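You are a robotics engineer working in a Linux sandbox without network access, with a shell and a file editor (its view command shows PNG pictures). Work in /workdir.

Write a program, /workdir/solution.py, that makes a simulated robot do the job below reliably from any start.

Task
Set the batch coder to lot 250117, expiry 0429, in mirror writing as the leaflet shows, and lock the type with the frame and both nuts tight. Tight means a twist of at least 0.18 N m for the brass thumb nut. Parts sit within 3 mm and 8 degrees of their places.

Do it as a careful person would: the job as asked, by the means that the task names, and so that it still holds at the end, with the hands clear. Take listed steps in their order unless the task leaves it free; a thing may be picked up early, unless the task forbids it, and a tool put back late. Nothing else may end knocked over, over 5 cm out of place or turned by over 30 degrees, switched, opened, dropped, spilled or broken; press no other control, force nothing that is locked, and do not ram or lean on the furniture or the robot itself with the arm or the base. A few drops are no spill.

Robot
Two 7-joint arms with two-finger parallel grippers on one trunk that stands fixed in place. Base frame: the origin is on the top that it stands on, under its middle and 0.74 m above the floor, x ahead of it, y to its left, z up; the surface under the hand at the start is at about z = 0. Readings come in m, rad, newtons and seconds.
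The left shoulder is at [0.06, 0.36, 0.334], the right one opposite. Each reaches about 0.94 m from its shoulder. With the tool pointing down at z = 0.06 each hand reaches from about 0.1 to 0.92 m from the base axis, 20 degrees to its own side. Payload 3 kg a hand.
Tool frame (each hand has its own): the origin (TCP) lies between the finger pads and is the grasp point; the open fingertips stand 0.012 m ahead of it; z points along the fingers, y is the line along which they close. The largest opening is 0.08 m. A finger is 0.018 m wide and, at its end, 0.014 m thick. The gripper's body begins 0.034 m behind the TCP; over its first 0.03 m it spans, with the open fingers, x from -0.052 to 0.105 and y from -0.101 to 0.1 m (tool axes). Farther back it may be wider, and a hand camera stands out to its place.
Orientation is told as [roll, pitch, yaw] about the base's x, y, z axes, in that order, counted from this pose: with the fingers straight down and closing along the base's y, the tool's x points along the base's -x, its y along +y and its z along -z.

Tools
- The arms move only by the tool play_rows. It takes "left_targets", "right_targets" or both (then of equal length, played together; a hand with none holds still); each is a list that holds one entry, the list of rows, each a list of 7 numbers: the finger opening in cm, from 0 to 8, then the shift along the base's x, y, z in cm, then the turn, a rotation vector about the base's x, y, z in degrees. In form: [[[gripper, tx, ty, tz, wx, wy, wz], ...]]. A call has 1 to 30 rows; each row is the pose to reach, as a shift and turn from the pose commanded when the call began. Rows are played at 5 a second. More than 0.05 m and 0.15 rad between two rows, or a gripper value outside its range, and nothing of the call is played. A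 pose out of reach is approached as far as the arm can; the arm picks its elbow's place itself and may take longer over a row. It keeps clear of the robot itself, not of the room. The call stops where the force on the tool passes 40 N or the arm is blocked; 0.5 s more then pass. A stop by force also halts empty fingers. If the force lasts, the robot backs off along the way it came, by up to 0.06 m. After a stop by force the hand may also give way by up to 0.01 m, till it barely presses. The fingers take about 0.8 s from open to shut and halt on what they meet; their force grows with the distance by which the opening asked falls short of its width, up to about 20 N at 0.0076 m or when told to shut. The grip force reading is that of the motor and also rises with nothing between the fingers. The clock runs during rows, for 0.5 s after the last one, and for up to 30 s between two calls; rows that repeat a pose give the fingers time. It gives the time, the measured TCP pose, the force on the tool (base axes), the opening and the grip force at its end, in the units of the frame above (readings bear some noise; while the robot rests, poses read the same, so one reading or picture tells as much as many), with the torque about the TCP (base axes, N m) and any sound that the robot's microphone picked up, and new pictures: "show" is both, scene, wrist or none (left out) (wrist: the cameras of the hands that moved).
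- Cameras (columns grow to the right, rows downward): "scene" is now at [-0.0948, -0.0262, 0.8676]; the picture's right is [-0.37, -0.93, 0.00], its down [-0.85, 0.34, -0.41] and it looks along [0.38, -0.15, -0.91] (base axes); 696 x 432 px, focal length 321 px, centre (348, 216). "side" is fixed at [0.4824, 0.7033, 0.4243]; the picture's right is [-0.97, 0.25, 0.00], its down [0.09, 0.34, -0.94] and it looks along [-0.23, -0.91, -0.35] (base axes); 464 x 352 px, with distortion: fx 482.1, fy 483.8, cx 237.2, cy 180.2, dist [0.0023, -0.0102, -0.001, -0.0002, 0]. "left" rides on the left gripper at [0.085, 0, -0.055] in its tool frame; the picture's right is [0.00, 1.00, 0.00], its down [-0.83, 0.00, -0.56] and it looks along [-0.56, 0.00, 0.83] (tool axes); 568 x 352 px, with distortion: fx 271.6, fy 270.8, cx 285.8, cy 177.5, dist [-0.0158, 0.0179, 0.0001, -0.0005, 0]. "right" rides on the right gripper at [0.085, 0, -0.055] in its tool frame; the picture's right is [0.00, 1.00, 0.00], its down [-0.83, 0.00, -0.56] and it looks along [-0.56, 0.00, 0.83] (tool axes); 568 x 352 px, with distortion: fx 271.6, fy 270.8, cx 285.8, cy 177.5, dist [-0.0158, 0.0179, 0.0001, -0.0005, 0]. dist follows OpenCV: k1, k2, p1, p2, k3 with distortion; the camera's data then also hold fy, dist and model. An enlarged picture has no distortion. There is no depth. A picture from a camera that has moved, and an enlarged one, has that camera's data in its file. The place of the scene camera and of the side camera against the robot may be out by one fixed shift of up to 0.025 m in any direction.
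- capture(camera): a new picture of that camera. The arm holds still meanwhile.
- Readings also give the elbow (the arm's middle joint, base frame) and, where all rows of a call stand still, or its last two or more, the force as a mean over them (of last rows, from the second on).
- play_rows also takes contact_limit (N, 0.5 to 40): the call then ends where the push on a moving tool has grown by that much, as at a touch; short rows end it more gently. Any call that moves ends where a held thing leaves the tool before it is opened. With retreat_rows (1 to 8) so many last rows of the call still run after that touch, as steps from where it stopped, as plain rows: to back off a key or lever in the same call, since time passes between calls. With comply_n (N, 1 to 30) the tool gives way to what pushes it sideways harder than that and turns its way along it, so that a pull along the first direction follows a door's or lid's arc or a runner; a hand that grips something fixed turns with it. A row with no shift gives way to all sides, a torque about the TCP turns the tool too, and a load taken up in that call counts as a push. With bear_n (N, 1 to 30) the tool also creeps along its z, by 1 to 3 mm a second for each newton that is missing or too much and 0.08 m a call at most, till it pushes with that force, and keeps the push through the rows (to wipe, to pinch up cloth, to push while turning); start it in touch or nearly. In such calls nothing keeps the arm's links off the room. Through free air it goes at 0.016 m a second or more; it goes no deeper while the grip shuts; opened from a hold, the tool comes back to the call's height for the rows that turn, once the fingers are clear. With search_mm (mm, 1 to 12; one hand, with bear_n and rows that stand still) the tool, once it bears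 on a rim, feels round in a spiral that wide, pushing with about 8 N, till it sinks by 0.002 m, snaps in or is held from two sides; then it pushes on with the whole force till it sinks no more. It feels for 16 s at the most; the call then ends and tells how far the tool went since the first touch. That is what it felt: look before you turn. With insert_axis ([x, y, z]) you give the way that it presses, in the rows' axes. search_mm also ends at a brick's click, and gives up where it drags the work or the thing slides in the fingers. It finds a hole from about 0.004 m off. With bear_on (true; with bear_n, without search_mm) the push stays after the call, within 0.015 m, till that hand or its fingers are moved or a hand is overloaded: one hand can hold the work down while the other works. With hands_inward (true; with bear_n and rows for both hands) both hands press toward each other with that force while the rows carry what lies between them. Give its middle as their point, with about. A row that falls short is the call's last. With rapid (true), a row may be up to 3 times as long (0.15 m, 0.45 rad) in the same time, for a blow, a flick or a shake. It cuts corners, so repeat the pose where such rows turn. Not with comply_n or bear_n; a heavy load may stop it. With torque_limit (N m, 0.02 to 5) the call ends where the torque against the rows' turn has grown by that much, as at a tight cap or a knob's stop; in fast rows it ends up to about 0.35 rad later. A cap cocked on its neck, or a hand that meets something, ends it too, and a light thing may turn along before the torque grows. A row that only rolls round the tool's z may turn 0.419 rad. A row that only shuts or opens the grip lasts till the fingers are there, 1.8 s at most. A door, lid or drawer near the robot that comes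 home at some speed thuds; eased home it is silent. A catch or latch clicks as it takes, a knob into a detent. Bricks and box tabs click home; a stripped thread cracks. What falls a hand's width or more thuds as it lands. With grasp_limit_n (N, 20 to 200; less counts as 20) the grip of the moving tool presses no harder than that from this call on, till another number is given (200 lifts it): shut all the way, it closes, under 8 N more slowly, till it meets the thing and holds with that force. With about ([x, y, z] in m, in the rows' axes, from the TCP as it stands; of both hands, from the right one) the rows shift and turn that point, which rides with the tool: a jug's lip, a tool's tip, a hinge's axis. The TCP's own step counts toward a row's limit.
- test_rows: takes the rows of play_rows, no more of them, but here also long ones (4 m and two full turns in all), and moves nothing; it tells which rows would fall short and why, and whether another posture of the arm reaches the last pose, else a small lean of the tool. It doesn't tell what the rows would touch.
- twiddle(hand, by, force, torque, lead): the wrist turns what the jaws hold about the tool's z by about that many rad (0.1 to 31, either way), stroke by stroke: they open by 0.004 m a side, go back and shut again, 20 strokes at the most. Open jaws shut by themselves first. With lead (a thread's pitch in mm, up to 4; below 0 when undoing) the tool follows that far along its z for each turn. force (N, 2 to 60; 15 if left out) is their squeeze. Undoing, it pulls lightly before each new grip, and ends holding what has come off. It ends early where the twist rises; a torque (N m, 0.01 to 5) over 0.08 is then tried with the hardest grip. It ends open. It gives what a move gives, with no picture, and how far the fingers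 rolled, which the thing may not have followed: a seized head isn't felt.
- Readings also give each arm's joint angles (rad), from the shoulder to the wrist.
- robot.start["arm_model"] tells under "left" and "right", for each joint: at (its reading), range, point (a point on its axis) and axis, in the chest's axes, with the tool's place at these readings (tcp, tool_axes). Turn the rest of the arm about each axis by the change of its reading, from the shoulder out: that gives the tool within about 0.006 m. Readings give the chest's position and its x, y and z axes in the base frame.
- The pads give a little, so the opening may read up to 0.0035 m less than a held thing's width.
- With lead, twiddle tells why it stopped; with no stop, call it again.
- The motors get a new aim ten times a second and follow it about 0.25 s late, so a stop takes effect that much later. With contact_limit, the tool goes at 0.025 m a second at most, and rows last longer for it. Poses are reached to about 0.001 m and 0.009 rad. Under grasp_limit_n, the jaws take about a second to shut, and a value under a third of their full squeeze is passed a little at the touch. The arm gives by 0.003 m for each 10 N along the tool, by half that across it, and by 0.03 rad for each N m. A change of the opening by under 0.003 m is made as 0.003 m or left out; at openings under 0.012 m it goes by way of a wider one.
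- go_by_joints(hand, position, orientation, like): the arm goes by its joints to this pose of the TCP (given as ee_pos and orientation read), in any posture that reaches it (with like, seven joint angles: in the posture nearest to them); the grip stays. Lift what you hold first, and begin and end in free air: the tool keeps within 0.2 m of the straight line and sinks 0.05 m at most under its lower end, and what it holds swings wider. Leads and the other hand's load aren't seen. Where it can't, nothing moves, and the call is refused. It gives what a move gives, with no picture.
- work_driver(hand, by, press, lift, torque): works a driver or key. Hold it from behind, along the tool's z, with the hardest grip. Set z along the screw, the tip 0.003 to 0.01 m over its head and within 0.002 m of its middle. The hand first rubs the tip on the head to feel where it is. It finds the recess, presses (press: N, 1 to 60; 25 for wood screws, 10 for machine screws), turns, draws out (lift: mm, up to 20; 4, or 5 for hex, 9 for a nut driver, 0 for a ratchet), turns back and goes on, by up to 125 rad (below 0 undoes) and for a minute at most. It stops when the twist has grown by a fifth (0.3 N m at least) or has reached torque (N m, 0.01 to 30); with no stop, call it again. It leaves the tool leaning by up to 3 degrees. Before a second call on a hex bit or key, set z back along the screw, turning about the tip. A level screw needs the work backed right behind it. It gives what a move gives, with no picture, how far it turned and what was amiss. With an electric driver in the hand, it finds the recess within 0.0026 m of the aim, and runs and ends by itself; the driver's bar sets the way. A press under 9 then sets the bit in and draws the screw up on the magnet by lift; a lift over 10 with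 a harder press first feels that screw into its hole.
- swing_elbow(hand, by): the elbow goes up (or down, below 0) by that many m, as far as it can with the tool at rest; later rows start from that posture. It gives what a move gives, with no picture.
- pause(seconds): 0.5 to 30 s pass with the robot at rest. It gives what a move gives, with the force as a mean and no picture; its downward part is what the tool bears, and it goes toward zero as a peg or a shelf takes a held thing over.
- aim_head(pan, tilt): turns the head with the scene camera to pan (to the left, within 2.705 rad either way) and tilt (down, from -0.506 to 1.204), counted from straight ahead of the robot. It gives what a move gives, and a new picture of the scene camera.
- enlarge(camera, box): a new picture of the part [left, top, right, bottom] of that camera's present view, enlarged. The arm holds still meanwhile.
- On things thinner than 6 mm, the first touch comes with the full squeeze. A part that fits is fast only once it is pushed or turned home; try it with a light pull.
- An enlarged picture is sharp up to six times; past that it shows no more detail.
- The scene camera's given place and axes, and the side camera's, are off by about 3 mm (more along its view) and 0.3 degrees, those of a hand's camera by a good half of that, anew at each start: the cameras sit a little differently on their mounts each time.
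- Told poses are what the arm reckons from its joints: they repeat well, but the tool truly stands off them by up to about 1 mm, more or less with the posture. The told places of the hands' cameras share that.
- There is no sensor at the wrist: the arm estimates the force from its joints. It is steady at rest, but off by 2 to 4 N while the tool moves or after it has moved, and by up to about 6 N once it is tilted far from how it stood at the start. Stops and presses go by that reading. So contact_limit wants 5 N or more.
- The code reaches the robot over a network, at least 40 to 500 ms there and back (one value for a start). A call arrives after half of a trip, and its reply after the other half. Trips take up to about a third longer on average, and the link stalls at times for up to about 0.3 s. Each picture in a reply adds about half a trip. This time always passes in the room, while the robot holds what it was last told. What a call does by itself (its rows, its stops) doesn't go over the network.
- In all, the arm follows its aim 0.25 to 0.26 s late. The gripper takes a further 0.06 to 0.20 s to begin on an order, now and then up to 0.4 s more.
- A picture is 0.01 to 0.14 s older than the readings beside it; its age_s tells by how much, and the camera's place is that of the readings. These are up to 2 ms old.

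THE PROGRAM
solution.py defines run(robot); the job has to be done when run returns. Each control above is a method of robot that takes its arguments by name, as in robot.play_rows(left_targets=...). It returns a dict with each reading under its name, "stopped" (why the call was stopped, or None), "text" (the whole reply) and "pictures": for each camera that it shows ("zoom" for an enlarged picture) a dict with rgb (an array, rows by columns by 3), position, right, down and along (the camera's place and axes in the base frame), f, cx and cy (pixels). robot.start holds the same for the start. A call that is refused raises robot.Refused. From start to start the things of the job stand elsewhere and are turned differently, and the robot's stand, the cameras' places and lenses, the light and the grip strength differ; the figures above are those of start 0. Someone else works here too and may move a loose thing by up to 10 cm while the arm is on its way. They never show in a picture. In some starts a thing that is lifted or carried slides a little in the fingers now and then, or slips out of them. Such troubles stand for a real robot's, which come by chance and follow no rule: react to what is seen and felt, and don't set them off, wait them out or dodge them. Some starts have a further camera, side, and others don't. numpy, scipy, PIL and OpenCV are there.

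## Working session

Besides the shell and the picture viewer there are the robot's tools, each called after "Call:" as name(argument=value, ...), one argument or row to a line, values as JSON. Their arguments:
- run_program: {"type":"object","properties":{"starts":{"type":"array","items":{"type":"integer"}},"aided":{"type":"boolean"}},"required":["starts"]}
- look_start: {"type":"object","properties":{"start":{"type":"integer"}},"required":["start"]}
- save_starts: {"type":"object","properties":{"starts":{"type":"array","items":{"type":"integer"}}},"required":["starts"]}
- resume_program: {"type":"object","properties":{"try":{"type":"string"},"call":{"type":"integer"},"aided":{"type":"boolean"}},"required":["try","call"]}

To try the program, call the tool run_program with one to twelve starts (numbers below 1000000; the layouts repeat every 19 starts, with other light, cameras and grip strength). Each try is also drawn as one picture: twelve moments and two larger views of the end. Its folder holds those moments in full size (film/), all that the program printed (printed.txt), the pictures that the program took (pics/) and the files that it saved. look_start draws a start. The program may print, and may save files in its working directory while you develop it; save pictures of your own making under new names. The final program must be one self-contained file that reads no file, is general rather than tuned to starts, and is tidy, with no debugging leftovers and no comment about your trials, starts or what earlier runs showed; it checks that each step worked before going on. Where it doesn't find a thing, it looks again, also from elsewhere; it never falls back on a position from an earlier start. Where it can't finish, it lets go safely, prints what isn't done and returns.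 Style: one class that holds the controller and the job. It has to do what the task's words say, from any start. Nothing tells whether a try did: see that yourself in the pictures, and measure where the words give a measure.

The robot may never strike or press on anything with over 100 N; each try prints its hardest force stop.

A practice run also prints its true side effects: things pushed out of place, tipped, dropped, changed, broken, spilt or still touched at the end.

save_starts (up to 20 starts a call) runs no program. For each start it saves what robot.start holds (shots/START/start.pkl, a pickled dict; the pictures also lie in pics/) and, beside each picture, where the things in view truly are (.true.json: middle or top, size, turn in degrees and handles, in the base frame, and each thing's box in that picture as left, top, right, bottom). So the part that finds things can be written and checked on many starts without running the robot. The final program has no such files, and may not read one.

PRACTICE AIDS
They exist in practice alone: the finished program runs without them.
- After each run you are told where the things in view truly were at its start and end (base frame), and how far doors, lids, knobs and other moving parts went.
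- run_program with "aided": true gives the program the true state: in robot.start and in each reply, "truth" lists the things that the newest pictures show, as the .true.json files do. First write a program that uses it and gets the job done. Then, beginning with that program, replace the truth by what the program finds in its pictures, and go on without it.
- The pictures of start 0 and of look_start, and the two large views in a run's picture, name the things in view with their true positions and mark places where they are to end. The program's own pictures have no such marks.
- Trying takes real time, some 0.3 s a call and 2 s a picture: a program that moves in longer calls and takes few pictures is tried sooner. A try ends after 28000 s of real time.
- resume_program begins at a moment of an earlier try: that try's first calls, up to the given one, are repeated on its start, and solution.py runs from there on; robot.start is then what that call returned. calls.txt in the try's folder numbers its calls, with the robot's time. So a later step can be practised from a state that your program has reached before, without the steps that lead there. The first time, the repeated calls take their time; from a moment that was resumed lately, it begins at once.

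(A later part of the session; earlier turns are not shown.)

```bash
cd /workdir; sed -n 1,420p src/f_job.py
```

```text
# ---------------------------------------------------------------- the controller and the job

SURVEY = [(430, 170, 280, 25), (360, 250, 270, 35)]  # x, y to the hand's own side, z, pitch
FURTHER_SURVEY = [(330, 60, 230, 30), (500, 100, 240, 30), (470, 350, 260, 30), (380, 360, 250, 40)]
PARKING = [(400, 320, 660), (450, 310, 510), (400, 250, 600)]
FRAME_SEAT, NUT_SEAT = 6.0, 17.0  # the heights of their tops over the holder, once they are home
HOLDER_TOP = BOARD_HIGH + HOLDER_HIGH
TOP_CORNERS = corners(BLOCK) * [1, 1, 0]
NUT_OPENING = 33.0
TRIES = 6


class BatchCoder:
    """One arm works at a time, and the other waits aside. A step that goes wrong raises RuntimeError."""

    def __init__(self, robot):
        self.robot, self.readings = robot, robot.start
        self.arm, self.other = (arm_of(robot.start, hand) for hand in SIDES)
        self.aim, self.opening, self.held = self.pose(), 80.0, None
        self.board = self.leaflet = self.holder = self.frame = None
        self.things, self.fitted = [], []
        self.chance = np.random.default_rng(0)

    def run(self):
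        todo = [("finding the holder and the frame", self.find_bench)]
        todo += [(f"type {k + 1}, a {pocket.figure}", self.set_type, pocket) for k, pocket in enumerate(POCKETS)]
        todo += [("the frame", self.set_frame)]
        todo += [(f"nut {k + 1}", self.set_nut, np.array([x, 0, 0])) for k, x in enumerate((-STUD_X, STUD_X))]
        while todo and self.attempt(*todo[0]):
            todo.pop(0)
        self.attempt("clearing the hands", self.clear_hands)
        print("Not done: " + "; ".join(step[0] for step in todo) if todo else "The coder is set and locked.")

    def attempt(self, name, step, *arguments):
        self.arm.barred, self.other.barred = [], []
        for count in range(TRIES):
            try:
                if count:
                    self.recover()
                step(*arguments)
                return True
            except (RuntimeError, self.robot.Refused) as trouble:
                print(f"Trouble with {name}: {trouble}")
        return False

    def recover(self):
        """Lay down what is held, and see anew where everything is."""
        self.let_go()
        if self.frame:
            self.look_over([self.look() for _ in self.stops(SURVEY)])

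    def let_go(self):
        if self.held:
            self.move(raised(self.aim, LOW_WAY))
            self.put_down()
        else:
            self.grip(max(self.opening, min(80, self.width() + 4)))
            self.move(raised(self.aim, LOW_WAY))

    def clear_hands(self):
        self.let_go()
        self.park()

    # ------------------------------------------------------------ moving

    def pose(self):
        """Where the hand is. Its readings are all off by one shift against the places told of its camera."""
        return at(*self.arm.bias) @ told_pose(self.readings, self.arm.hand)

    def width(self):
        return 1000 * self.readings[f"{self.arm.hand}_width"]

    def note(self, readings, aim):
        """Take in the end of a move toward an aim. Gives why it was stopped, or None."""
        self.readings = readings
        stopped = readings["stopped"] or ("the arm fell short" if "out of reach" in readings["text"] else None)
        self.aim = self.pose() if stopped or aim is None else aim
        if self.held and self.width() < self.held.width - 3:
            self.held = None
            raise RuntimeError("it slipped out of the fingers")
        return stopped

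    def play(self, poses, openings=None, **options):
        """Play rows through the poses. Gives why they were stopped, or None."""
        for first in range(0, len(poses), 30):
            some = poses[first:first + 30]
            targets = {f"{self.arm.hand}_targets": [as_rows(self.aim, some, openings or self.opening)]}
            stopped = self.note(self.robot.play_rows(**targets, **options), None if "bear_n" in options else some[-1])
            if stopped:
                return stopped
        return None

    def follow(self, poses):
        """Go through free air. The readings scatter about the pose commanded, so they only mend its reckoning."""
        stopped = self.play(poses)
        miss = six(inverse(self.aim) @ self.pose())
        if stopped or length(miss[:3]) > 6 or length(miss[3:]) > 4:
            self.aim = self.pose()
            raise RuntimeError(stopped or "the arm strayed")
        self.aim = self.aim @ from_six(0.3 * miss)

    def move(self, pose):
        self.follow(steps(self.aim, pose))

    def feel(self, pose, limit=9):
        """Move slowly till something is touched. Gives how far from the pose the hand ends."""
        self.play(steps(self.aim, pose, stride=5), contact_limit=limit)
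        return length(place(pose) - place(self.pose()))

    def grip(self, opening):
        self.opening = opening
        self.play([self.aim], grasp_limit_n=50)

    def travel(self, poses):
        """Go to the first of some poses to which a way is free."""
        if not any(map(self.go, itertools.islice(poses, 8))):
            raise RuntimeError("no way is free")

    def go(self, pose):
        """Go to a pose, if need be by way of open air. Gives whether that worked; if not, the pose is barred."""
        if self.go_across(pose) or self.go_across(hand_pose((400, 170 * self.arm.side, 250))) and self.go_across(pose):
            return True
        self.arm.barred.append(pose)
        return False

    def go_across(self, pose):
        """Go over everything: low and by rows where that leaves the arm in good postures, else by the joints."""
        solids = PALM + fingers(self.opening or self.width())
        if self.held:
            solids += posed(self.held.pose, self.held.thing.part.boxes)
        task = (self.arm, np.array(self.readings[f"{self.arm.hand}_joint angles"]), self.aim, pose, solids,
                self.obstacles() + self.arm.bounds)
        if (way := way_by_rows(*task)) and self.rows_reach(way):
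            self.follow(way)
            return True
        if way := way_by_joints(*task):
            first, last, joints = way
            self.move(first)
            if self.hop(last, joints) and self.rows_reach(steps(last, pose)):
                self.move(pose)
                return True
        return False

    def rows_reach(self, poses):
        """Ask the robot whether it can follow the poses."""
        rows = as_rows(self.aim, poses[::-(len(poses) // 25 + 1)][::-1], self.opening)
        try:
            answer = self.robot.test_rows(**{f"{self.arm.hand}_targets": [rows]})["text"]
        except self.robot.Refused:
            return False
        return "fall short" not in answer

    def hop(self, pose, joints):
        """Go by the joints. Gives whether the hand got there."""
        position = (place(pose) - self.arm.bias) / 1000
        orientation = Rotation.from_matrix((pose @ FINGERS_DOWN)[:3, :3]).as_euler("xyz")
        try:
            readings = self.robot.go_by_joints(hand=self.arm.hand, position=position.tolist(),
                                               orientation=orientation.tolist(), like=joints.tolist())
        except self.robot.Refused:
            return False
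        return not self.note(readings, pose)

    def park(self):
        self.travel(hand_pose((x, y * self.arm.side, z)) for x, y, z in PARKING)

    def use(self, arm):
        """Let an arm take over."""
        if arm is not self.arm:
            self.park()
            self.arm, self.other = arm, self.arm
            self.aim, self.opening = self.pose(), min(80.0, self.width())

    # ------------------------------------------------------------ what stands where

    def fitted_boxes(self, *parts):
        return [solid for part, pose in self.fitted if part in parts for solid in posed(self.holder @ pose, part.boxes)]

    def holder_boxes(self):
        return posed(self.holder, [BLOCK, *STUDS]) + self.fitted_boxes(TYPE, FRAME, NUT)

    def loose_boxes(self, grow=0.0, but=None):
        return [solid for thing in self.things if thing is not but for solid in posed(thing.pose, thing.part.boxes, grow)]

    def frame_boxes(self):
        """The frame while it lies loose."""
        return [] if self.frame.pose is None else posed(self.frame.pose, FRAME.boxes)

    def obstacles(self, but=None):
        if not self.frame:
            return [box((0, 900), (-900, 900), (0, 100)), box((520, 900), (-900, 900), (0, 170))]
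        return ([TABLE] + posed(self.board, [BOARD, *RAILS, *TRAYS.boxes]) + self.holder_boxes()
                + posed(self.leaflet, LEAFLET.boxes, 1.5) + self.loose_boxes(but=but)
                + (self.frame_boxes() if but is not self.frame else []))

    def supports(self):
        solids = posed(self.holder, [BLOCK]) + self.fitted_boxes(FRAME) + self.frame_boxes()
        return sorted(solids + posed(self.board, [BOARD]) + [TABLE], key=top_of, reverse=True)

    def warm_fixtures(self):
        """What has the colour of the loose things without being one."""
        return (posed(self.board, TRAYS.boxes, 2) + posed(self.leaflet, LEAFLET.boxes, 1)
                + posed(self.holder, STUDS, 2) + posed(np.eye(4), self.fitted_boxes(TYPE, NUT), 2))

    # ------------------------------------------------------------ looking

    def look(self, points=None):
        """A picture from the working hand: all that its camera sees, or enlarged round some points."""
        camera = self.arm.camera
        centre = half = camera.size / 2
        if points is not None:
            camera.pose = self.pose() @ camera.mount @ camera.error
            pixels = project(camera, points)
            half = half * np.clip((np.ptp(pixels, axis=0) / camera.size).max(), 1 / 6, 1)
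            centre = np.clip((pixels.min(0) + pixels.max(0)) / 2, half, camera.size - half)
        window = np.rint(np.r_[centre - half, centre + half]).astype(int).tolist()
        picture = self.robot.enlarge(camera=self.arm.hand, box=window)["pictures"]["zoom"]
        view = lens_of(picture)
        view.hand_pose, view.told, view.pose = view.pose @ inverse(camera.mount), view.pose, view.pose @ camera.error
        view.smooth = cv2.GaussianBlur(np.float32(picture["rgb"]), (0, 0), 0.7)
        view.blockers, view.tint = posed(view.hand_pose, fingers(self.width()), 1.0), camera.tint
        self.arm.bias += 0.15 * (place(view.hand_pose) - place(self.pose()))
        return view

    def stops(self, stops):
        """Take each hand in turn to the stops on its side, the working hand first."""
        for arm in (self.arm, self.other):
            self.use(arm)
            self.opening = 80.0
            for x, y, z, pitch in stops:
                pose = hand_pose((x, y * arm.side, z), pitch=pitch)
                if can_reach(arm, pose) and self.go(pose):
                    yield arm

    def find_bench(self):
        self.holder, self.frame, views = None, None, []
        self.use(self.other)
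        for arm in self.stops(SURVEY):
            views.append((arm.camera, self.look()))
            arm.camera.tint = np.median(chroma(views[-1][1]))
        self.locate_holder([view for _, view in views])
        for arm in (self.arm, self.other):
            self.calibrate(arm)
        for camera, view in views:
            view.pose = view.told @ camera.error
        self.look_over([view for _, view in views])

    def look_over(self, views):
        """Find the large parts in some wide views, and then go and look for the small ones."""
        board, share = locate(views, TRAYS, at(320, 0, BOARD_HIGH + RIM_HIGH), range(-8, 9), (120, 200),
                              [5, 5, 0.01, 0.01, 0.01, 2])
        if share < 0.3:
            raise RuntimeError("the board is not found")
        self.board, self.leaflet = board, locate_leaflet(views, board)
        self.arm.bounds = self.other.bounds = bounds(max(530, 590 + board[1, 3]), 590 - board[1, 3])
        self.locate_holder(views)
        if not self.fitted_boxes(FRAME):
            self.locate_frame(views)
        self.survey(SURVEY)

    def locate_holder(self, views):
        part, spread = holder_with(self.fitted), [5, 5, 1, 0.5, 0.5, 3]
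        yaws, flips, pose, share = range(0, 180, 3), (0, 180), None, 0
        if self.holder is not None:
            yaws, flips = heading(self.holder[:3, 0]) + np.arange(-60, 61, 3), (0,)
            pose, share = fit(views, part, self.holder, spread, (9, 6, 4, 3, 2, 1.5))
        if share < 0.85:
            pose, share = max((pose, share), locate(views, part, at(320, 0, HOLDER_TOP), yaws, (200, 300), spread, flips),
                              key=lambda item: item[1])
        if share < 0.3:
            raise RuntimeError("the holder is not found")
        self.holder = level(pose, HOLDER_TOP)

    def locate_frame(self, views):
        """The frame lies on its rails; if it has fallen, it may lie at other heights, and aslant."""
        found = []
        for height in (21, 13, 30, 40, 54):
            found.append(locate(views, FRAME, at(350, 0, height), range(0, 180, 3), (220, 350), [5, 5, 4, 4, 4, 3],
                                (0, 180), self.fitted_boxes(TYPE)))
            if found[-1][1] > 0.75:
                break
        pose, share = max(found, key=lambda item: item[1])
        if share < 0.4:
            raise RuntimeError("the frame is not found")
        ground = HOLDER_TOP if distance(carry(inverse(self.holder), place(pose)) * [1, 1, 0], BLOCK) < 1 else BOARD_HIGH
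        self.frame = Record(part=FRAME, stance="frame", pose=pose, ground=ground, figure=None, score=share, looks=0)

    def calibrate(self, arm):
        """Find how a camera truly sits on its hand, from the holder as seen from three sides."""
        self.use(arm)
        sightings = []
        for yaw in (0, -90, -180):
            poses = (hand_pose(place(self.holder) + [x, 0, 100], arm.side * (yaw + off)) @ at(x=10)
                     for x in (0, 40) for off in (0, 20, -20))
            self.travel(pose for pose in poses if can_reach(arm, pose))
            view = self.look(carry(self.holder, TOP_CORNERS))
            pose, share = fit([view], holder_with([]), self.holder, [5, 5, 5, 2, 2, 2], (5, 4, 3, 2, 1, 0.6, 0.4))
            if share < 0.4:
                raise RuntimeError("the holder is not where it was")
            sightings.append((view.told, inverse(view.pose) @ pose))

        def holder(numbers):
            return self.holder @ at(*numbers[6:8]) @ turn(Z, numbers[8])

        def misses(numbers):
            return np.concatenate([numbers[:6] / [2, 2, 2, 0.2, 0.2, 0.2]] + [
                six(inverse(holder(numbers)) @ told @ from_six(numbers) @ seen) / [0.3, 0.3, 0.3, 0.15, 0.15, 0.1]
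                for told, seen in sightings])

        best = least_squares(misses, np.zeros(9))
        if np.abs(best.fun).max() > 12:
            raise RuntimeError("the views of the holder disagree")
        arm.camera.error, self.holder = from_six(best.x), holder(best.x)

    def survey(self, stops):
        for _ in self.stops(stops):
            self.scan()

    def scan(self):
        """Bring the list of loose things up to date with what the camera shows from where it stands."""
        view, tried = self.look(), []
        tall = self.holder_boxes() + self.frame_boxes()
        self.things = [thing for thing in self.things if not has_gone(view, thing, tall)]
        while len(tried) < 25:
            spots = [spot for spot in warm_spots(view, self.warm_fixtures() + self.loose_boxes(4))
                     if unit(place(view.pose) - spot)[2] > 0.72 and in_picture(view, project(view, spot), 14)
                     and abs(spot[1]) < 570 and all(length(spot - other) > 8 for other in tried)]
            if not spots:
                break
            tried.append(spots[0])
            self.identify(spots[0])

    def identify(self, point):
        """Look closely at a place, and note what stands there in place of what was thought to."""
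        self.things = [thing for thing in self.things if length((middle(thing.part, thing.pose) - point)[:2]) > 10]
        view = self.look(point + 24 * np.vstack([np.eye(3), -np.eye(3)]))
        thing = recognise(view, point, self.supports(), self.warm_fixtures() + self.loose_boxes(1))
        if thing:
            centre = middle(thing.part, thing.pose)
            self.things = [other for other in self.things if length(middle(other.part, other.pose) - centre) > 11]
            self.things.append(thing)
        return thing

    def candidates(self, part, figure):
        """The loose things to go for: first those that are known to be right, then types that have not been read."""
        options = [thing for thing in self.things + [self.frame] if thing.part is part and (
            thing.figure == figure or thing.figure is None and (thing.stance != "upright" or thing.looks < 2))]
        return sorted(options, key=lambda thing: (thing.figure != figure, thing.stance != "upright", -thing.score))

    def find(self, part, figure, goals):
        """A thing to go for and a grasp for it. One that has only been seen from afar may still lack a grasp."""
        for stops in ([], SURVEY, FURTHER_SURVEY):
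            if stops:
                self.survey(stops)
            for thing in self.candidates(part, figure):
                if (grasp := self.choose_grasp(thing, goals)) or not thing.looks:
                    return thing, grasp
        self.arm.barred, self.other.barred = [], []
        raise RuntimeError("none is to be seen that the hands can get at")

    def stand_over(self, point, yaw, opening):
        """Take the empty hand to where its camera has a close view of a point."""
        self.opening = opening
        poses = (hand_pose(point + above * Z, yaw + off) @ at(x=behind)
                 for above, behind in ((70, 0), (110, 0), (110, 50), (150, 120), (220, 190), (260, 250))
                 for off in (0, 45, -45, 90, -90, 135, -135, 180))
        self.travel(pose for pose in poses if can_stand(self.arm, pose, opening, self.obstacles()))

    def inspect(self, thing, grasp):
        """Look at a thing from close by. Gives what is there now, or None."""
        centre = middle(thing.part, thing.pose)
        self.use(grasp.arm if grasp else self.arm)
        yaw = heading(-thing.pose[:3, 2]) if "side" in thing.stance else yaw_of(grasp.pose) if grasp else 0
        thing.looks += 1
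        self.stand_over(centre, yaw, grasp.opening if grasp else 80.0)
        if thing is self.frame:
            return self.inspect_frame()
        seen = self.identify(centre)
        self.scan()
        if seen and seen.stance == thing.stance:
            seen.looks = thing.looks
            seen.figure = seen.figure or (thing.figure if "side" in seen.stance else None)
        return seen

    def inspect_frame(self):
        pose, share = fit([self.look()], FRAME, self.frame.pose, [4, 4, 2, 2, 2, 2], (5, 3, 2, 1, 0.6),
                          self.holder_boxes() + self.loose_boxes(1))
        if share < 0.5:
            raise RuntimeError("the frame is not where it was")
        self.frame.pose = pose
        self.scan()
        return self.frame

    def look_at_work(self, points):
        """Measure where the holder stands, and how the held thing sits in the fingers."""
        part = self.held.thing.part
        own = [corners(solid) for solid in posed(self.pose() @ self.held.pose, part.boxes, 4)]
        view = self.look(np.vstack([carry(self.holder, points), *own]))
        pose, share = refit_held(view, part, view.hand_pose @ self.held.pose, self.fitted_boxes(TYPE))
        if share < 0.3:
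            raise RuntimeError("it does not show in the fingers as it should")
        self.held.pose = inverse(view.hand_pose) @ pose
        pose, share = fit([view], holder_with(self.fitted), self.holder, [2, 2, 0.5, 0.2, 0.2, 0.7],
                          (3, 2, 1.2, 0.7, 0.5), posed(pose, part.boxes, 1.5))
        if share < 0.3:
            raise RuntimeError("the holder is not where it was")
        self.holder = level(pose, pose[2, 3])

    # ------------------------------------------------------------ picking up and putting down

    def choose_grasp(self, thing, goals):
        return next(ranked_grasps(thing, goals, self.obstacles(but=thing), (self.arm, self.other)), None)

    def take(self, part, figure, seats):
        """Pick up a thing so that it can be fitted, after standing it up or moving it if need be.

        seats are the poses on the holder that it may have. Gives the one to go for.
        """
```

```bash
cd /workdir; sed -n 420,700p src/f_job.py
```

```text
        """
        for _ in range(16):
            goals = [self.holder @ seat for seat in seats]
            thing, grasp = self.find(part, figure, goals)
            seen = self.inspect(thing, grasp)
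            if not seen or seen.part is not part or length(middle(part, seen.pose) - middle(part, thing.pose)) > 25:
                continue
            if seen.figure != figure and (seen.figure or seen.stance == "upright"):
                continue
            grasp = self.choose_grasp(seen, goals)
            if not grasp or grasp.arm is not self.arm or not self.pick(seen, grasp):
                continue
            if grasp.use == "fit" and self.width() < grasp.width + 0.8:
                return inverse(self.holder) @ grasp.goal
            self.put_down(goals, grasp.use == "tilt")
        raise RuntimeError("it could not be brought into a good hold")

    def pick(self, thing, grasp):
        """Take hold of a thing and lift it. Gives whether that worked; a grasp that failed is not tried again."""
        self.opening = grasp.opening
        if not self.go(at(z=35) @ grasp.pose):
            return False
        if self.rows_reach(steps(self.aim, grasp.pose, stride=12)) and self.feel(grasp.pose) < 4:
            self.grip(0)
        if self.opening or not grasp.width - 3.5 < self.width() < grasp.span + 1:
            self.grip(grasp.opening)
            self.move(raised(self.aim, grasp.pose[2, 3] + 35))
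            self.arm.barred.append(grasp.pose)
            return False
        self.held = Record(thing=thing, pose=grasp.held, width=min(self.width(), grasp.width))
        self.things = [other for other in self.things if other is not thing]
        if thing is self.frame:
            thing.pose = None
        self.move(at(z=35) @ self.aim)
        return True

    def put_down(self, goals=(), tilt=False):
        """Set the held thing on a free part of the board; with goals, where it can be taken in a better way."""
        held, pitch = self.held, upright_pitch(inverse(self.aim))
        if tilt:
            pitch = LOWEST_PITCH if held.thing.stance == "on its head" else max(LOWEST_PITCH, upright_pitch(held.pose))
        landings = itertools.islice(itertools.chain(self.landings(pitch, goals), self.landings(pitch, ())), 8)
        pose, thing = first_of((landing for landing in landings if self.go(at(z=20) @ landing[0])),
                               "there is no room to put it down")
        if self.feel(at(z=-0.7) @ pose, 7) > 8:
            raise RuntimeError("it met something on the way down")
        self.release(min(80, held.width + 12), 45)
        if thing.part is FRAME:
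            self.frame = thing
        else:
            self.things.append(thing)

    def landings(self, pitch, goals):
        """The hand's poses in which the held thing would rest on the board, each with the thing as it would stand."""
        part, held, obstacles = self.held.thing.part, self.held.pose, self.obstacles()
        standing = [solid for solid in obstacles if top_of(solid) > BOARD_HIGH + 1]
        spots = carry(self.board, lattice(120, 300, 15).reshape(-1, 3))
        room = np.min([distance(spots, solid) for solid in standing], 0)
        cost = length(spots - [400, 150 * self.arm.side, 0]) / 100 - np.minimum(room, 50) / 10
        for spot in spots[np.argsort(cost)][:150:3]:
            for yaw in sorted(range(0, 360, 30), key=lambda yaw: abs(twist(self.arm, hand_pose(spot, yaw)) + 45)):
                landed = resting(part, hand_pose(spot, yaw, pitch) @ held, spot, BOARD_HIGH)
                pose, flat = landed @ inverse(held), resting(part, settled(landed), spot, BOARD_HIGH)
                if (effort(self.arm, pose) > 2.5 or clearance(posed(landed, part.boxes), standing) < 8
                        or not can_stand(self.arm, pose, self.held.width + 12, obstacles, 2, BOARD_HIGH)):
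                    continue
                thing = changed(self.held.thing, pose=flat, stance=stance_of(part, flat), ground=BOARD_HIGH, score=2.0,
                                looks=0)
                if not goals or any(ranked_grasps(thing, goals, obstacles, (self.arm, self.other), limit=3)):
                    yield pose, thing

    def release(self, opening, rise):
        self.held = None
        self.grip(opening)
        self.move(at(z=rise) @ self.aim)

    # ------------------------------------------------------------ fitting

    def hand_for(self, pose):
        """The hand's pose that gives the held thing this pose on the holder."""
        return self.holder @ pose @ inverse(self.held.pose)

    def height_over(self, seat):
        return (inverse(self.holder @ seat) @ self.pose() @ self.held.pose)[2, 3]

    def bring(self, seat, high, low, points):
        """Bring the held thing over its seat, and look at it from two heights."""
        self.travel([self.hand_for(at(z=high) @ seat)])
        self.look_at_work(TOP_CORNERS)
        self.move(self.hand_for(at(z=low + 12) @ seat))
        if self.feel(self.hand_for(at(z=low) @ seat)) > 3:
            raise RuntimeError("it met something over the holder")
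        self.look_at_work(points)

    def set_type(self, pocket):
        seats = [pocket.pose @ turn(Z, flip) for flip in ((0, 180) if pocket.figure == "0" else (0,))]
        seat = self.take(TYPE, pocket.figure, seats)
        around = carry(pocket.pose, corners(box((-25, 25), (-20, 20), (POCKET_DEEP, POCKET_DEEP))))
        self.bring(seat, 45, 13, around)
        for count in range(4):
            if abs((inverse(seat) @ inverse(self.holder) @ self.hand_for(seat) @ at(z=PAD))[0, 3]) > 2:
                raise RuntimeError("it has slid in the fingers, which would meet its neighbours")
            self.move(self.hand_for(at(*self.chance.normal(0, 0.3 * count, 2), POCKET_DEEP + 1.5) @ seat))
            self.play([self.aim] * 3, bear_n=8, search_mm=3, insert_axis=[0, 0, -1])
            if self.height_over(seat) < 1.5:
                break
            self.move(at(z=14 - self.height_over(seat)) @ self.aim)
            self.look_at_work(around)
        else:
            raise RuntimeError("it does not go into its pocket")
        self.release(self.width() + 3.5, 30)
        view = self.look(carry(self.holder @ seat, corners(box((-14, 14), (-14, 14), (15, 30)))))
        figure, match, pose = read_figure(view, self.holder @ seat, 2.0)
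        if match < 0.55 or figure != pocket.figure or figure != "0" and pose[:3, 1] @ self.holder[:3, 1] < 0:
            raise RuntimeError("its figure does not show in the pocket")
        self.fitted.append((TYPE, pocket.pose))

    def set_frame(self):
        seat = at(z=FRAME_SEAT)
        if not self.frame_is_home():
            self.take(FRAME, None, [seat])
            if not any(self.lower_frame(seat) for _ in range(5)):
                raise RuntimeError("it does not go over the types and the studs")
            self.release(FRAME_WIDE + 8, 30)
            self.frame.pose = self.holder @ seat
            if not self.frame_is_home():
                raise RuntimeError("it does not lie flat on the holder")
        self.frame.pose = None
        self.fitted.append((FRAME, seat))

    def frame_is_home(self):
        """Whether the frame, if it is on the holder at all, shows lying flat in its place."""
        home = self.holder @ at(z=FRAME_SEAT)
        if length(place(self.frame.pose) - place(home)) > 12:
            return False
        self.stand_over(place(home), yaw_of(self.aim), FRAME_WIDE + 8)
        pose, share = fit([self.look()], FRAME, home, [2, 2, 5, 4, 4, 1], (5, 3, 2, 1, 0.6),
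                          self.fitted_boxes(TYPE) + posed(self.holder, STUDS, 1))
        return share > 0.5 and (np.abs(six(inverse(home) @ pose)) < [2.5, 2.5, 3.5, 2.5, 1.5, 2]).all()

    def lower_frame(self, seat):
        """Measure from beside the holder, which the frame would hide, and coax it down. Gives whether it went."""
        sides = (self.hand_for(at(y=y * np.sign(self.holder[0, 1]), z=35) @ seat) for y in (75, -75))
        self.travel(pose for pose in sides if can_stand(self.arm, pose, FRAME_WIDE, self.obstacles()))
        self.look_at_work(TOP_CORNERS)
        for height in (35, 20):
            self.move(self.hand_for(at(z=height) @ seat))
        for span in (0, 1.1, 1.4, 1.7, 1.4, 2.0):
            if span:
                self.wiggle(self.hand_for(at(z=self.height_over(seat) - 1.6) @ seat), span)
            self.feel(at(z=3.5 - self.height_over(seat)) @ self.aim, 6)
            if self.height_over(seat) < 5.5:
                return True
        self.move(at(z=35 - self.height_over(seat)) @ self.aim)
        return False

    def wiggle(self, pressed, span):
        """Circle round a pose in which the hand presses lightly."""
        angles = np.linspace(0, 6 * np.pi, 18) + self.chance.uniform(0, 2 * np.pi)
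        circle = [at(radius * np.cos(angle), radius * np.sin(angle)) @ pressed @ turn(Z, 0.5 * np.sin(1.7 * angle))
                  for angle, radius in zip(angles, span * np.linspace(1.2, 0.4, 18))]
        self.play([pressed, *circle, pressed])

    def set_nut(self, stud):
        seat = at(*stud + NUT_SEAT * Z)
        if not any(part is NUT and length(place(pose) - place(seat)) < 1 for part, pose in self.fitted):
            self.start_nut(stud)
            self.fitted.append((NUT, seat))
        self.screw_nut(stud)
        self.stand_over(place(self.holder), yaw_of(self.aim), NUT_OPENING)
        self.locate_holder([self.look()])

    def stroke_ways(self, stud):
        """For each arm and each way round: a cost, the arm, and the yaws on the holder between which it turns a nut."""
        for arm, flip in itertools.product((self.arm, self.other), (0, 180)):
            yaws = np.add((80, -8) if stud[0] < 0 else (8, -80), flip)  # so the fingers pass the types
            poses = [self.holder @ hand_pose(stud + NUT_SEAT * Z, yaw) for yaw in np.linspace(*yaws, 5)]
            if can_reach(arm, *poses):
                yield max(effort(arm, pose) for pose in poses) + 0.8 * (arm is not self.arm), arm, yaws

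    def start_nut(self, stud):
        """Slide a nut over the tip of a stud."""
        self.take(NUT, None, [at(*stud + NUT_SEAT * Z) @ turn(Z, yaw) for yaw in range(0, 360, 30)])
        yaws = [yaws[0] for _, arm, yaws in sorted(self.stroke_ways(stud), key=lambda way: way[0]) if arm is self.arm]
        yaw = (yaws + [-self.arm.side * 45 - heading(self.holder[:3, 0])])[0]
        self.held.pose = self.held.pose @ turn(Z, -yaw_of(FINGERS_DOWN @ self.held.pose))
        on_tip = at(*stud + (STUD_HIGH + NUT_HIGH) * Z) @ turn(Z, yaw)
        around = stud + corners(box((-40, 40), (-45, 45), (0, 0)))
        self.bring(on_tip, 30, 4, around)
        for count in range(4):
            self.move(self.hand_for(at(*self.chance.normal(0, 0.3 * count, 2), 1.5) @ on_tip))
            self.play([self.aim] * 3, bear_n=6, search_mm=2.5, insert_axis=[0, 0, -1])
            if -8 < self.height_over(on_tip) < -2.5:
                break
            self.move(at(z=5 - self.height_over(on_tip)) @ self.aim)
            self.look_at_work(around)
        else:
            raise RuntimeError("it does not go onto its stud")
        self.release(NUT_OPENING, 0)

    def look_at_nut(self, nut):
        """Measure a nut that is on its stud, at whatever height."""
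        view = self.look(carry(nut, corners(box((-22, 22), (-22, 22), (-14, 2)))))
        guesses = [nut] + [level(nut, HOLDER_TOP + NUT_SEAT + height) for height in (0, 2, 4, 6)]
        pose, share = max((fit([view], NUT, guess, [1.5, 1.5, 2, 0.2, 0.2, 0.1], (3, 2, 1.2, 0.7, 0.5),
                               alike=self.fitted_boxes(TYPE)) for guess in guesses), key=lambda item: item[1])
        if share < 0.45:
            raise RuntimeError("the nut does not show on its stud")
        return at(*place(pose)) @ turn(Z, heading(self.holder[:3, 0]))

    def screw_nut(self, stud):
        """Turn a nut down, stroke by stroke, till it sits on the frame and keeps standing the twist asked for."""
        _, arm, (first, last) = first_of(sorted(self.stroke_ways(stud), key=lambda way: way[0]), "it is out of reach")
        nut, grasp = self.holder @ at(*stud + (NUT_SEAT + 4) * Z), hand_pose([0, 0, PAD - 1], first)
        if arm is not self.arm or length(six(inverse(nut @ grasp) @ self.aim)) > 10:
            self.move(raised(self.aim, LOW_WAY))
            self.use(arm)
            self.opening = NUT_OPENING
            self.travel([at(z=20) @ nut @ grasp])
            nut = self.look_at_nut(nut)
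            if self.feel(nut @ grasp) > 2.5:
                raise RuntimeError("the fingers met something beside the nut")
        start, stood = place(nut), []
        for count, twist_limit in zip(range(40), itertools.cycle((1.15 * TIGHT, 2.2 * TIGHT))):
            nut = self.look_at_nut(nut)
            back = np.clip((start - place(nut))[:2] / 2, -1, 1)  # the strokes tend to walk the loose holder away
            self.move(at(*back) @ nut @ grasp)
            height = nut[2, 3] - HOLDER_TOP - NUT_SEAT
            if height > 0.9 and count < 10:
                self.spin(first - last)
            elif (rose := self.tighten(first - last, twist_limit)) or stood:
                stood.append(rose)
            if height < 2.5 and len(stood) > 7 and sum(stood[2:]) > 1:
                return self.move(at(z=40) @ self.aim)
        raise RuntimeError(f"it is not tight, and stands {height:.1f} mm over its seat")

    def spin(self, angle):
        """Three quick strokes: grip, turn, open and go back."""
        arc = [self.aim @ turn(Z, part) for part in np.linspace(0, angle, 5)]
        if self.turn_nut((arc + arc[::-1]) * 3, ([0] * 5 + [self.opening] * 5) * 3, 4 * TIGHT):
            self.grip(self.opening)

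    def tighten(self, angle, twist_limit):
        """One slow stroke, in which the pads slip on a tight nut. Gives whether the twist rose to the limit."""
        start = self.aim
        rose = self.turn_nut([start @ turn(Z, part) for part in np.linspace(0, angle, 9)], 9 * [0], twist_limit)
        back = np.linspace(0, wrap(yaw_of(self.aim) - yaw_of(start)), 5)
        self.turn_nut([self.aim @ turn(Z, part) for part in back], None, 4 * TIGHT)
        return rose

    def turn_nut(self, poses, openings, twist_limit):
        stopped = self.play(poses, openings, torque_limit=twist_limit)
        if stopped and "torque" not in stopped:
            raise RuntimeError(stopped)
        return bool(stopped)


def run(robot):
    BatchCoder(robot).run()
```

```bash
cd /workdir; cat dev_tail.py build.py st.sh; ls runs | tail -20; cat /tmp/ed.py
```

```text
# ================================================================ DEV
import pickle, time, os, sys, traceback
np.set_printoptions(precision=2, suppress=True, linewidth=200)
DEV = Record(out=None, calls=0, began=0, depth=0, views=[], step=0, cfg=__CFG__, truth=[], joints=[])
PARTS = dict(TYPE=TYPE, NUT=NUT, FRAME=FRAME, TRAYS=TRAYS, LEAFLET=LEAFLET)
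def pname(p): return ([k for k, v in PARTS.items() if v is p] + ['HOLDER'])[0]
def log(*a): print(' ' * DEV.depth + ' '.join(str(x) for x in a), file=DEV.out)
def fmt(x):
    if isinstance(x, np.ndarray) and x.shape == (4, 4):
        if x[2, 2] < -0.3: return 'H%s y%.1f p%.1f' % (place(x).round(1), wrap(yaw_of(x)), np.degrees(np.arctan2(x[2, 0], -x[2, 2])))
        return 'P%s y%.1f l%.1f' % (place(x).round(1), heading(x[:3, 0]), lean(x))
    if isinstance(x, np.ndarray): return str(x.round(1)) if x.size < 7 else 'arr'
    if isinstance(x, Record):
        d = vars(x)
        if 'stance' in d: return '<%s %s %s g%g s%.2f>' % (x.stance, x.figure, '-' if x.pose is None else '%s y%.0f z%.0f l%.0f' % (middle(x.part, x.pose).round(1), heading(x.pose[:3, 0]), heading(x.pose[:3, 2]), lean(x.pose)), x.ground, d.get('score', 0))
        if 'use' in d: return '<%s %s %s o%.0f c%.1f>' % (x.use, d['arm'].hand if 'arm' in d else '', fmt(x.pose), x.opening, x.cost)
        if 'boxes' in d: return pname(x)
        if 'hand' in d: return x.hand
        if 'smooth' in d: return 'view%d' % x.n
        return 'rec'
    if isinstance(x, (list, tuple)): return '[%s]' % ','.join(map(fmt, x)) if len(x) < 3 else '[..]'
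    if isinstance(x, float): return '%.2f' % x
    return getattr(x, '__name__', None) or str(x)
class Spy:
    def __init__(s, r): s.r = r; s.start = r.start; s.Refused = r.Refused
    def __getattr__(s, name):
        def call(**kw):
            try: res = getattr(s.r, name)(**kw)
            except s.r.Refused as e:
                log('.refused', name, str(e)[:150]); raise
            DEV.calls += 1
            if DEV.calls - DEV.began > DEV.cfg.get('most', 330): raise TimeoutError('step too long')
            if res.get('truth'): DEV.truth = res['truth']
            if name in ('play_rows', 'go_by_joints', 'swing_elbow'):
                h = DEV.job.arm.hand; rows = kw.get(h + '_targets', [[]])[0]
                extra = [l[:150] for l in res['text'].split('\n') if not l.startswith(('t:', 'left_', 'right_', 'chest', 'head', 'stopped in', 'truth', 'left joints allow', 'right joints allow', 'hardest press', 'stops so far', 'the left tool went', 'the right tool went'))]
                log('.%d' % DEV.calls, res['t'], h[0], len(rows) if rows else 'HOP', ' '.join('%s=%s' % (k[:6], v) for k, v in kw.items() if not isinstance(v, list)), np.array(res[h + '_ee_pos']) * 1000, np.degrees(res[h + '_orientation']).round(1), 'F', res[h + '_ft_force'], 'Tz', round(res[h + '_ft_torque'][2], 3), 'w', round(res[h + '_width'] * 1000, 1), res[h + '_grasp_force'], 'q3 %.1f q7 %.0f' % (res[h + '_joint angles'][2], np.degrees(res[h + '_joint angles'][6])), 'UNSOUND%.0f' % lw if (lw := leeway(DEV.job.arm, np.array(res[h + '_joint angles']))) < 0 else '', (res['stopped'] or '')[10:110], extra or '')
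            if 'left_joint angles' in res: DEV.joints.append((DEV.calls, name, DEV.job.arm.hand, {k: v for k, v in res.items() if k.startswith(('left_', 'right_'))}, kw))
            if name == 'test_rows' and res['text'] != 'every row is in reach': log('.test', res['text'][28:230].replace('the arm would meet','').replace('reaches the last pose',''))
            return res
        return call
def traced(name):
    inner = getattr(BatchCoder, name)
    def outer(self, *a, **k):
        if name == 'go':
            r = inner(self, *a, **k)
            if not r: log('!go failed', *map(fmt, a))
            return r
        log('>', name, *map(fmt, a)); DEV.depth += 1
        try: r = inner(self, *a, **k)
        except Exception as e:
            log('!', repr(e)[:200]); raise
        finally: DEV.depth -= 1
        if r is not None: log('<', name, fmt(r))
        return r
    setattr(BatchCoder, name, outer)
for _n in 'go find_bench calibrate survey identify find inspect choose_grasp pick put_down release look_at_work look_at_nut tighten wiggle frame_is_home lower_frame recover start_nut screw_nut locate_frame locate_holder height_over look_over'.split():
    if hasattr(BatchCoder, _n): traced(_n)
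_look = BatchCoder.look
def look_(self, points=None):
    v = _look(self, points); v.n = DEV.calls; v.fits = []
    DEV.views.append(Record(**{k: x for k, x in vars(v).items() if k != 'smooth'})); DEV.views[-1].truth = DEV.truth
    return v
BatchCoder.look = look_
_fit = fit
def fit(views, part, guess, *a, **k):
    pose, share = _fit(views, part, guess, *a, **k)
    if len(views) == 1 and sys._getframe(1).f_code.co_name not in ('examine', '<listcomp>', '<genexpr>', 'fit_from'):
        log('fit', views[0].n, pname(part), fmt(pose), 'moved', six(inverse(guess) @ pose), 'share %.2f' % share); views[0].fits.append((pname(part), pose))
    return pose, share
_refit = refit_held
def refit_held(view, part, guess, alike):
    pose, share = _refit(view, part, guess, alike)
    log('held', view.n, pname(part), fmt(pose), 'moved', six(inverse(guess) @ pose), 'share %.2f' % share); view.fits.append((pname(part), pose))
    return pose, share
_read = read_figure
def read_figure(view, pose, *a):
    r = _read(view, pose, *a)
    if a: log('read', view.n, r[0], '%.2f' % r[1], 'flip' if r[2][:3, 1] @ pose[:3, 1] < 0 else '')
    return r
class P(pickle.Pickler):
    def persistent_id(s, o): return next((k for k, v in PARTS.items() if v is o), None)
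class U(pickle.Unpickler):
    def persistent_load(s, k): return PARTS[k]
_attempt = BatchCoder.attempt
def attempt_(self, name, step, *a):
    DEV.step += 1; cfg = DEV.cfg
    if DEV.step < cfg.get('step', 0): return True
    if DEV.step == cfg.get('step'):
        DEV.calls, state = U(open('/workdir/runs/%s/state%02d.pkl' % (cfg['run'], DEV.step), 'rb')).load()
        vars(self).update(state); self.readings = self.robot.start if 'left_ee_pos' in self.robot.start else state['readings']
    if DEV.step > cfg.get('last', 99): return True
    P(open('state%02d.pkl' % DEV.step, 'wb')).dump((DEV.calls, {k: ({a: b for a, b in v.items() if a != 'pictures'} if k == 'readings' else v) for k, v in vars(self).items() if k != 'robot'}))
    DEV.began = DEV.calls
    log('==== step', DEV.step, name, 'after call', DEV.calls, 'cpu %.0f' % time.process_time(), time.strftime('%T'))
    r = _attempt(self, name, step, *a)
    if DEV.step == 1 and self.frame:
        log('holder', fmt(self.holder), 'board', fmt(self.board), 'leaflet', fmt(self.leaflet), 'frame', fmt(self.frame), [six(a.camera.error) for a in (self.arm, self.other)])
        for t in self.things: log('  have', fmt(t))
    return r
BatchCoder.attempt = attempt_
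def run(robot):
    DEV.out = open('log.txt', 'w', buffering=1)
    if 'step' in DEV.cfg:
        DEV.job = BatchCoder.__new__(BatchCoder); DEV.job.robot = Spy(robot)
    else: DEV.job = BatchCoder(Spy(robot))
    try: DEV.job.run()
    except Exception: log(traceback.format_exc()); print(traceback.format_exc()[-900:])
    finally: pickle.dump(DEV.views, open('views.pkl', 'wb')); pickle.dump(DEV.joints, open('joints.pkl', 'wb'))
import sys,glob,re
src=''.join(open(f).read() for f in sorted(glob.glob('/workdir/src/*.py')))
a=sys.argv[1:]
if a[:1]==['final']: out=src
else:
    cfg={k:(int(v) if v.isdigit() else v) for k,v in (x.split('=') for x in a)}
    out=src+open('/workdir/dev_tail.py').read().replace('__CFG__',repr(cfg))
    if 'extra' in cfg: out+=open('/workdir/'+cfg['extra']).read()
    if 'run' in cfg: print([l for l in open('/workdir/runs/%s/log.txt'%cfg['run']) if l.startswith('==== step %d '%cfg['step'])])
compile(out,'solution.py','exec'); open('/workdir/solution.py','w').write(out); print(len(src.split('\n')),'lines')
#!/bin/bash
# st.sh run step [lines] [width]
awk -v a="==== step $2 " -v b="==== step $(($2+1)) " 'index($0,a)==1{f=1} index($0,b)==1{f=0} f' /workdir/runs/$1/log.txt | grep -v "^ *> \(find\|choose_grasp\|height_over\|identify\|inspect\|look_at\)\|^ *< inspect" | sed 's/  */ /g; s/\[ /[/g' | cut -c1-${4:-200} | sed -n "${3:-1,60}p"
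026_start12
027_start1
027_start9
028_start9
029_start1
030_start0
030_start1
031_start1
032_start9
033_start1
033_start9
034_start20
034_start28
035_start19
035_start35
035_start39
035_start47
036_start39
037_start39
037_start47
def sub(f,a,b,n=1):
    f='/workdir/src/'+{'a':'a_geometry','b':'b_shapes','c':'c_fit','d':'d_find','e':'e_plan','f':'f_job'}[f]+'.py' if len(f)==1 else f
    s=open(f).read(); assert s.count(a)>=1,(f,a)
    if n==1: assert s.count(a)==1,(f,a,s.count(a))
    open(f,'w').write(s.replace(a,b))
```

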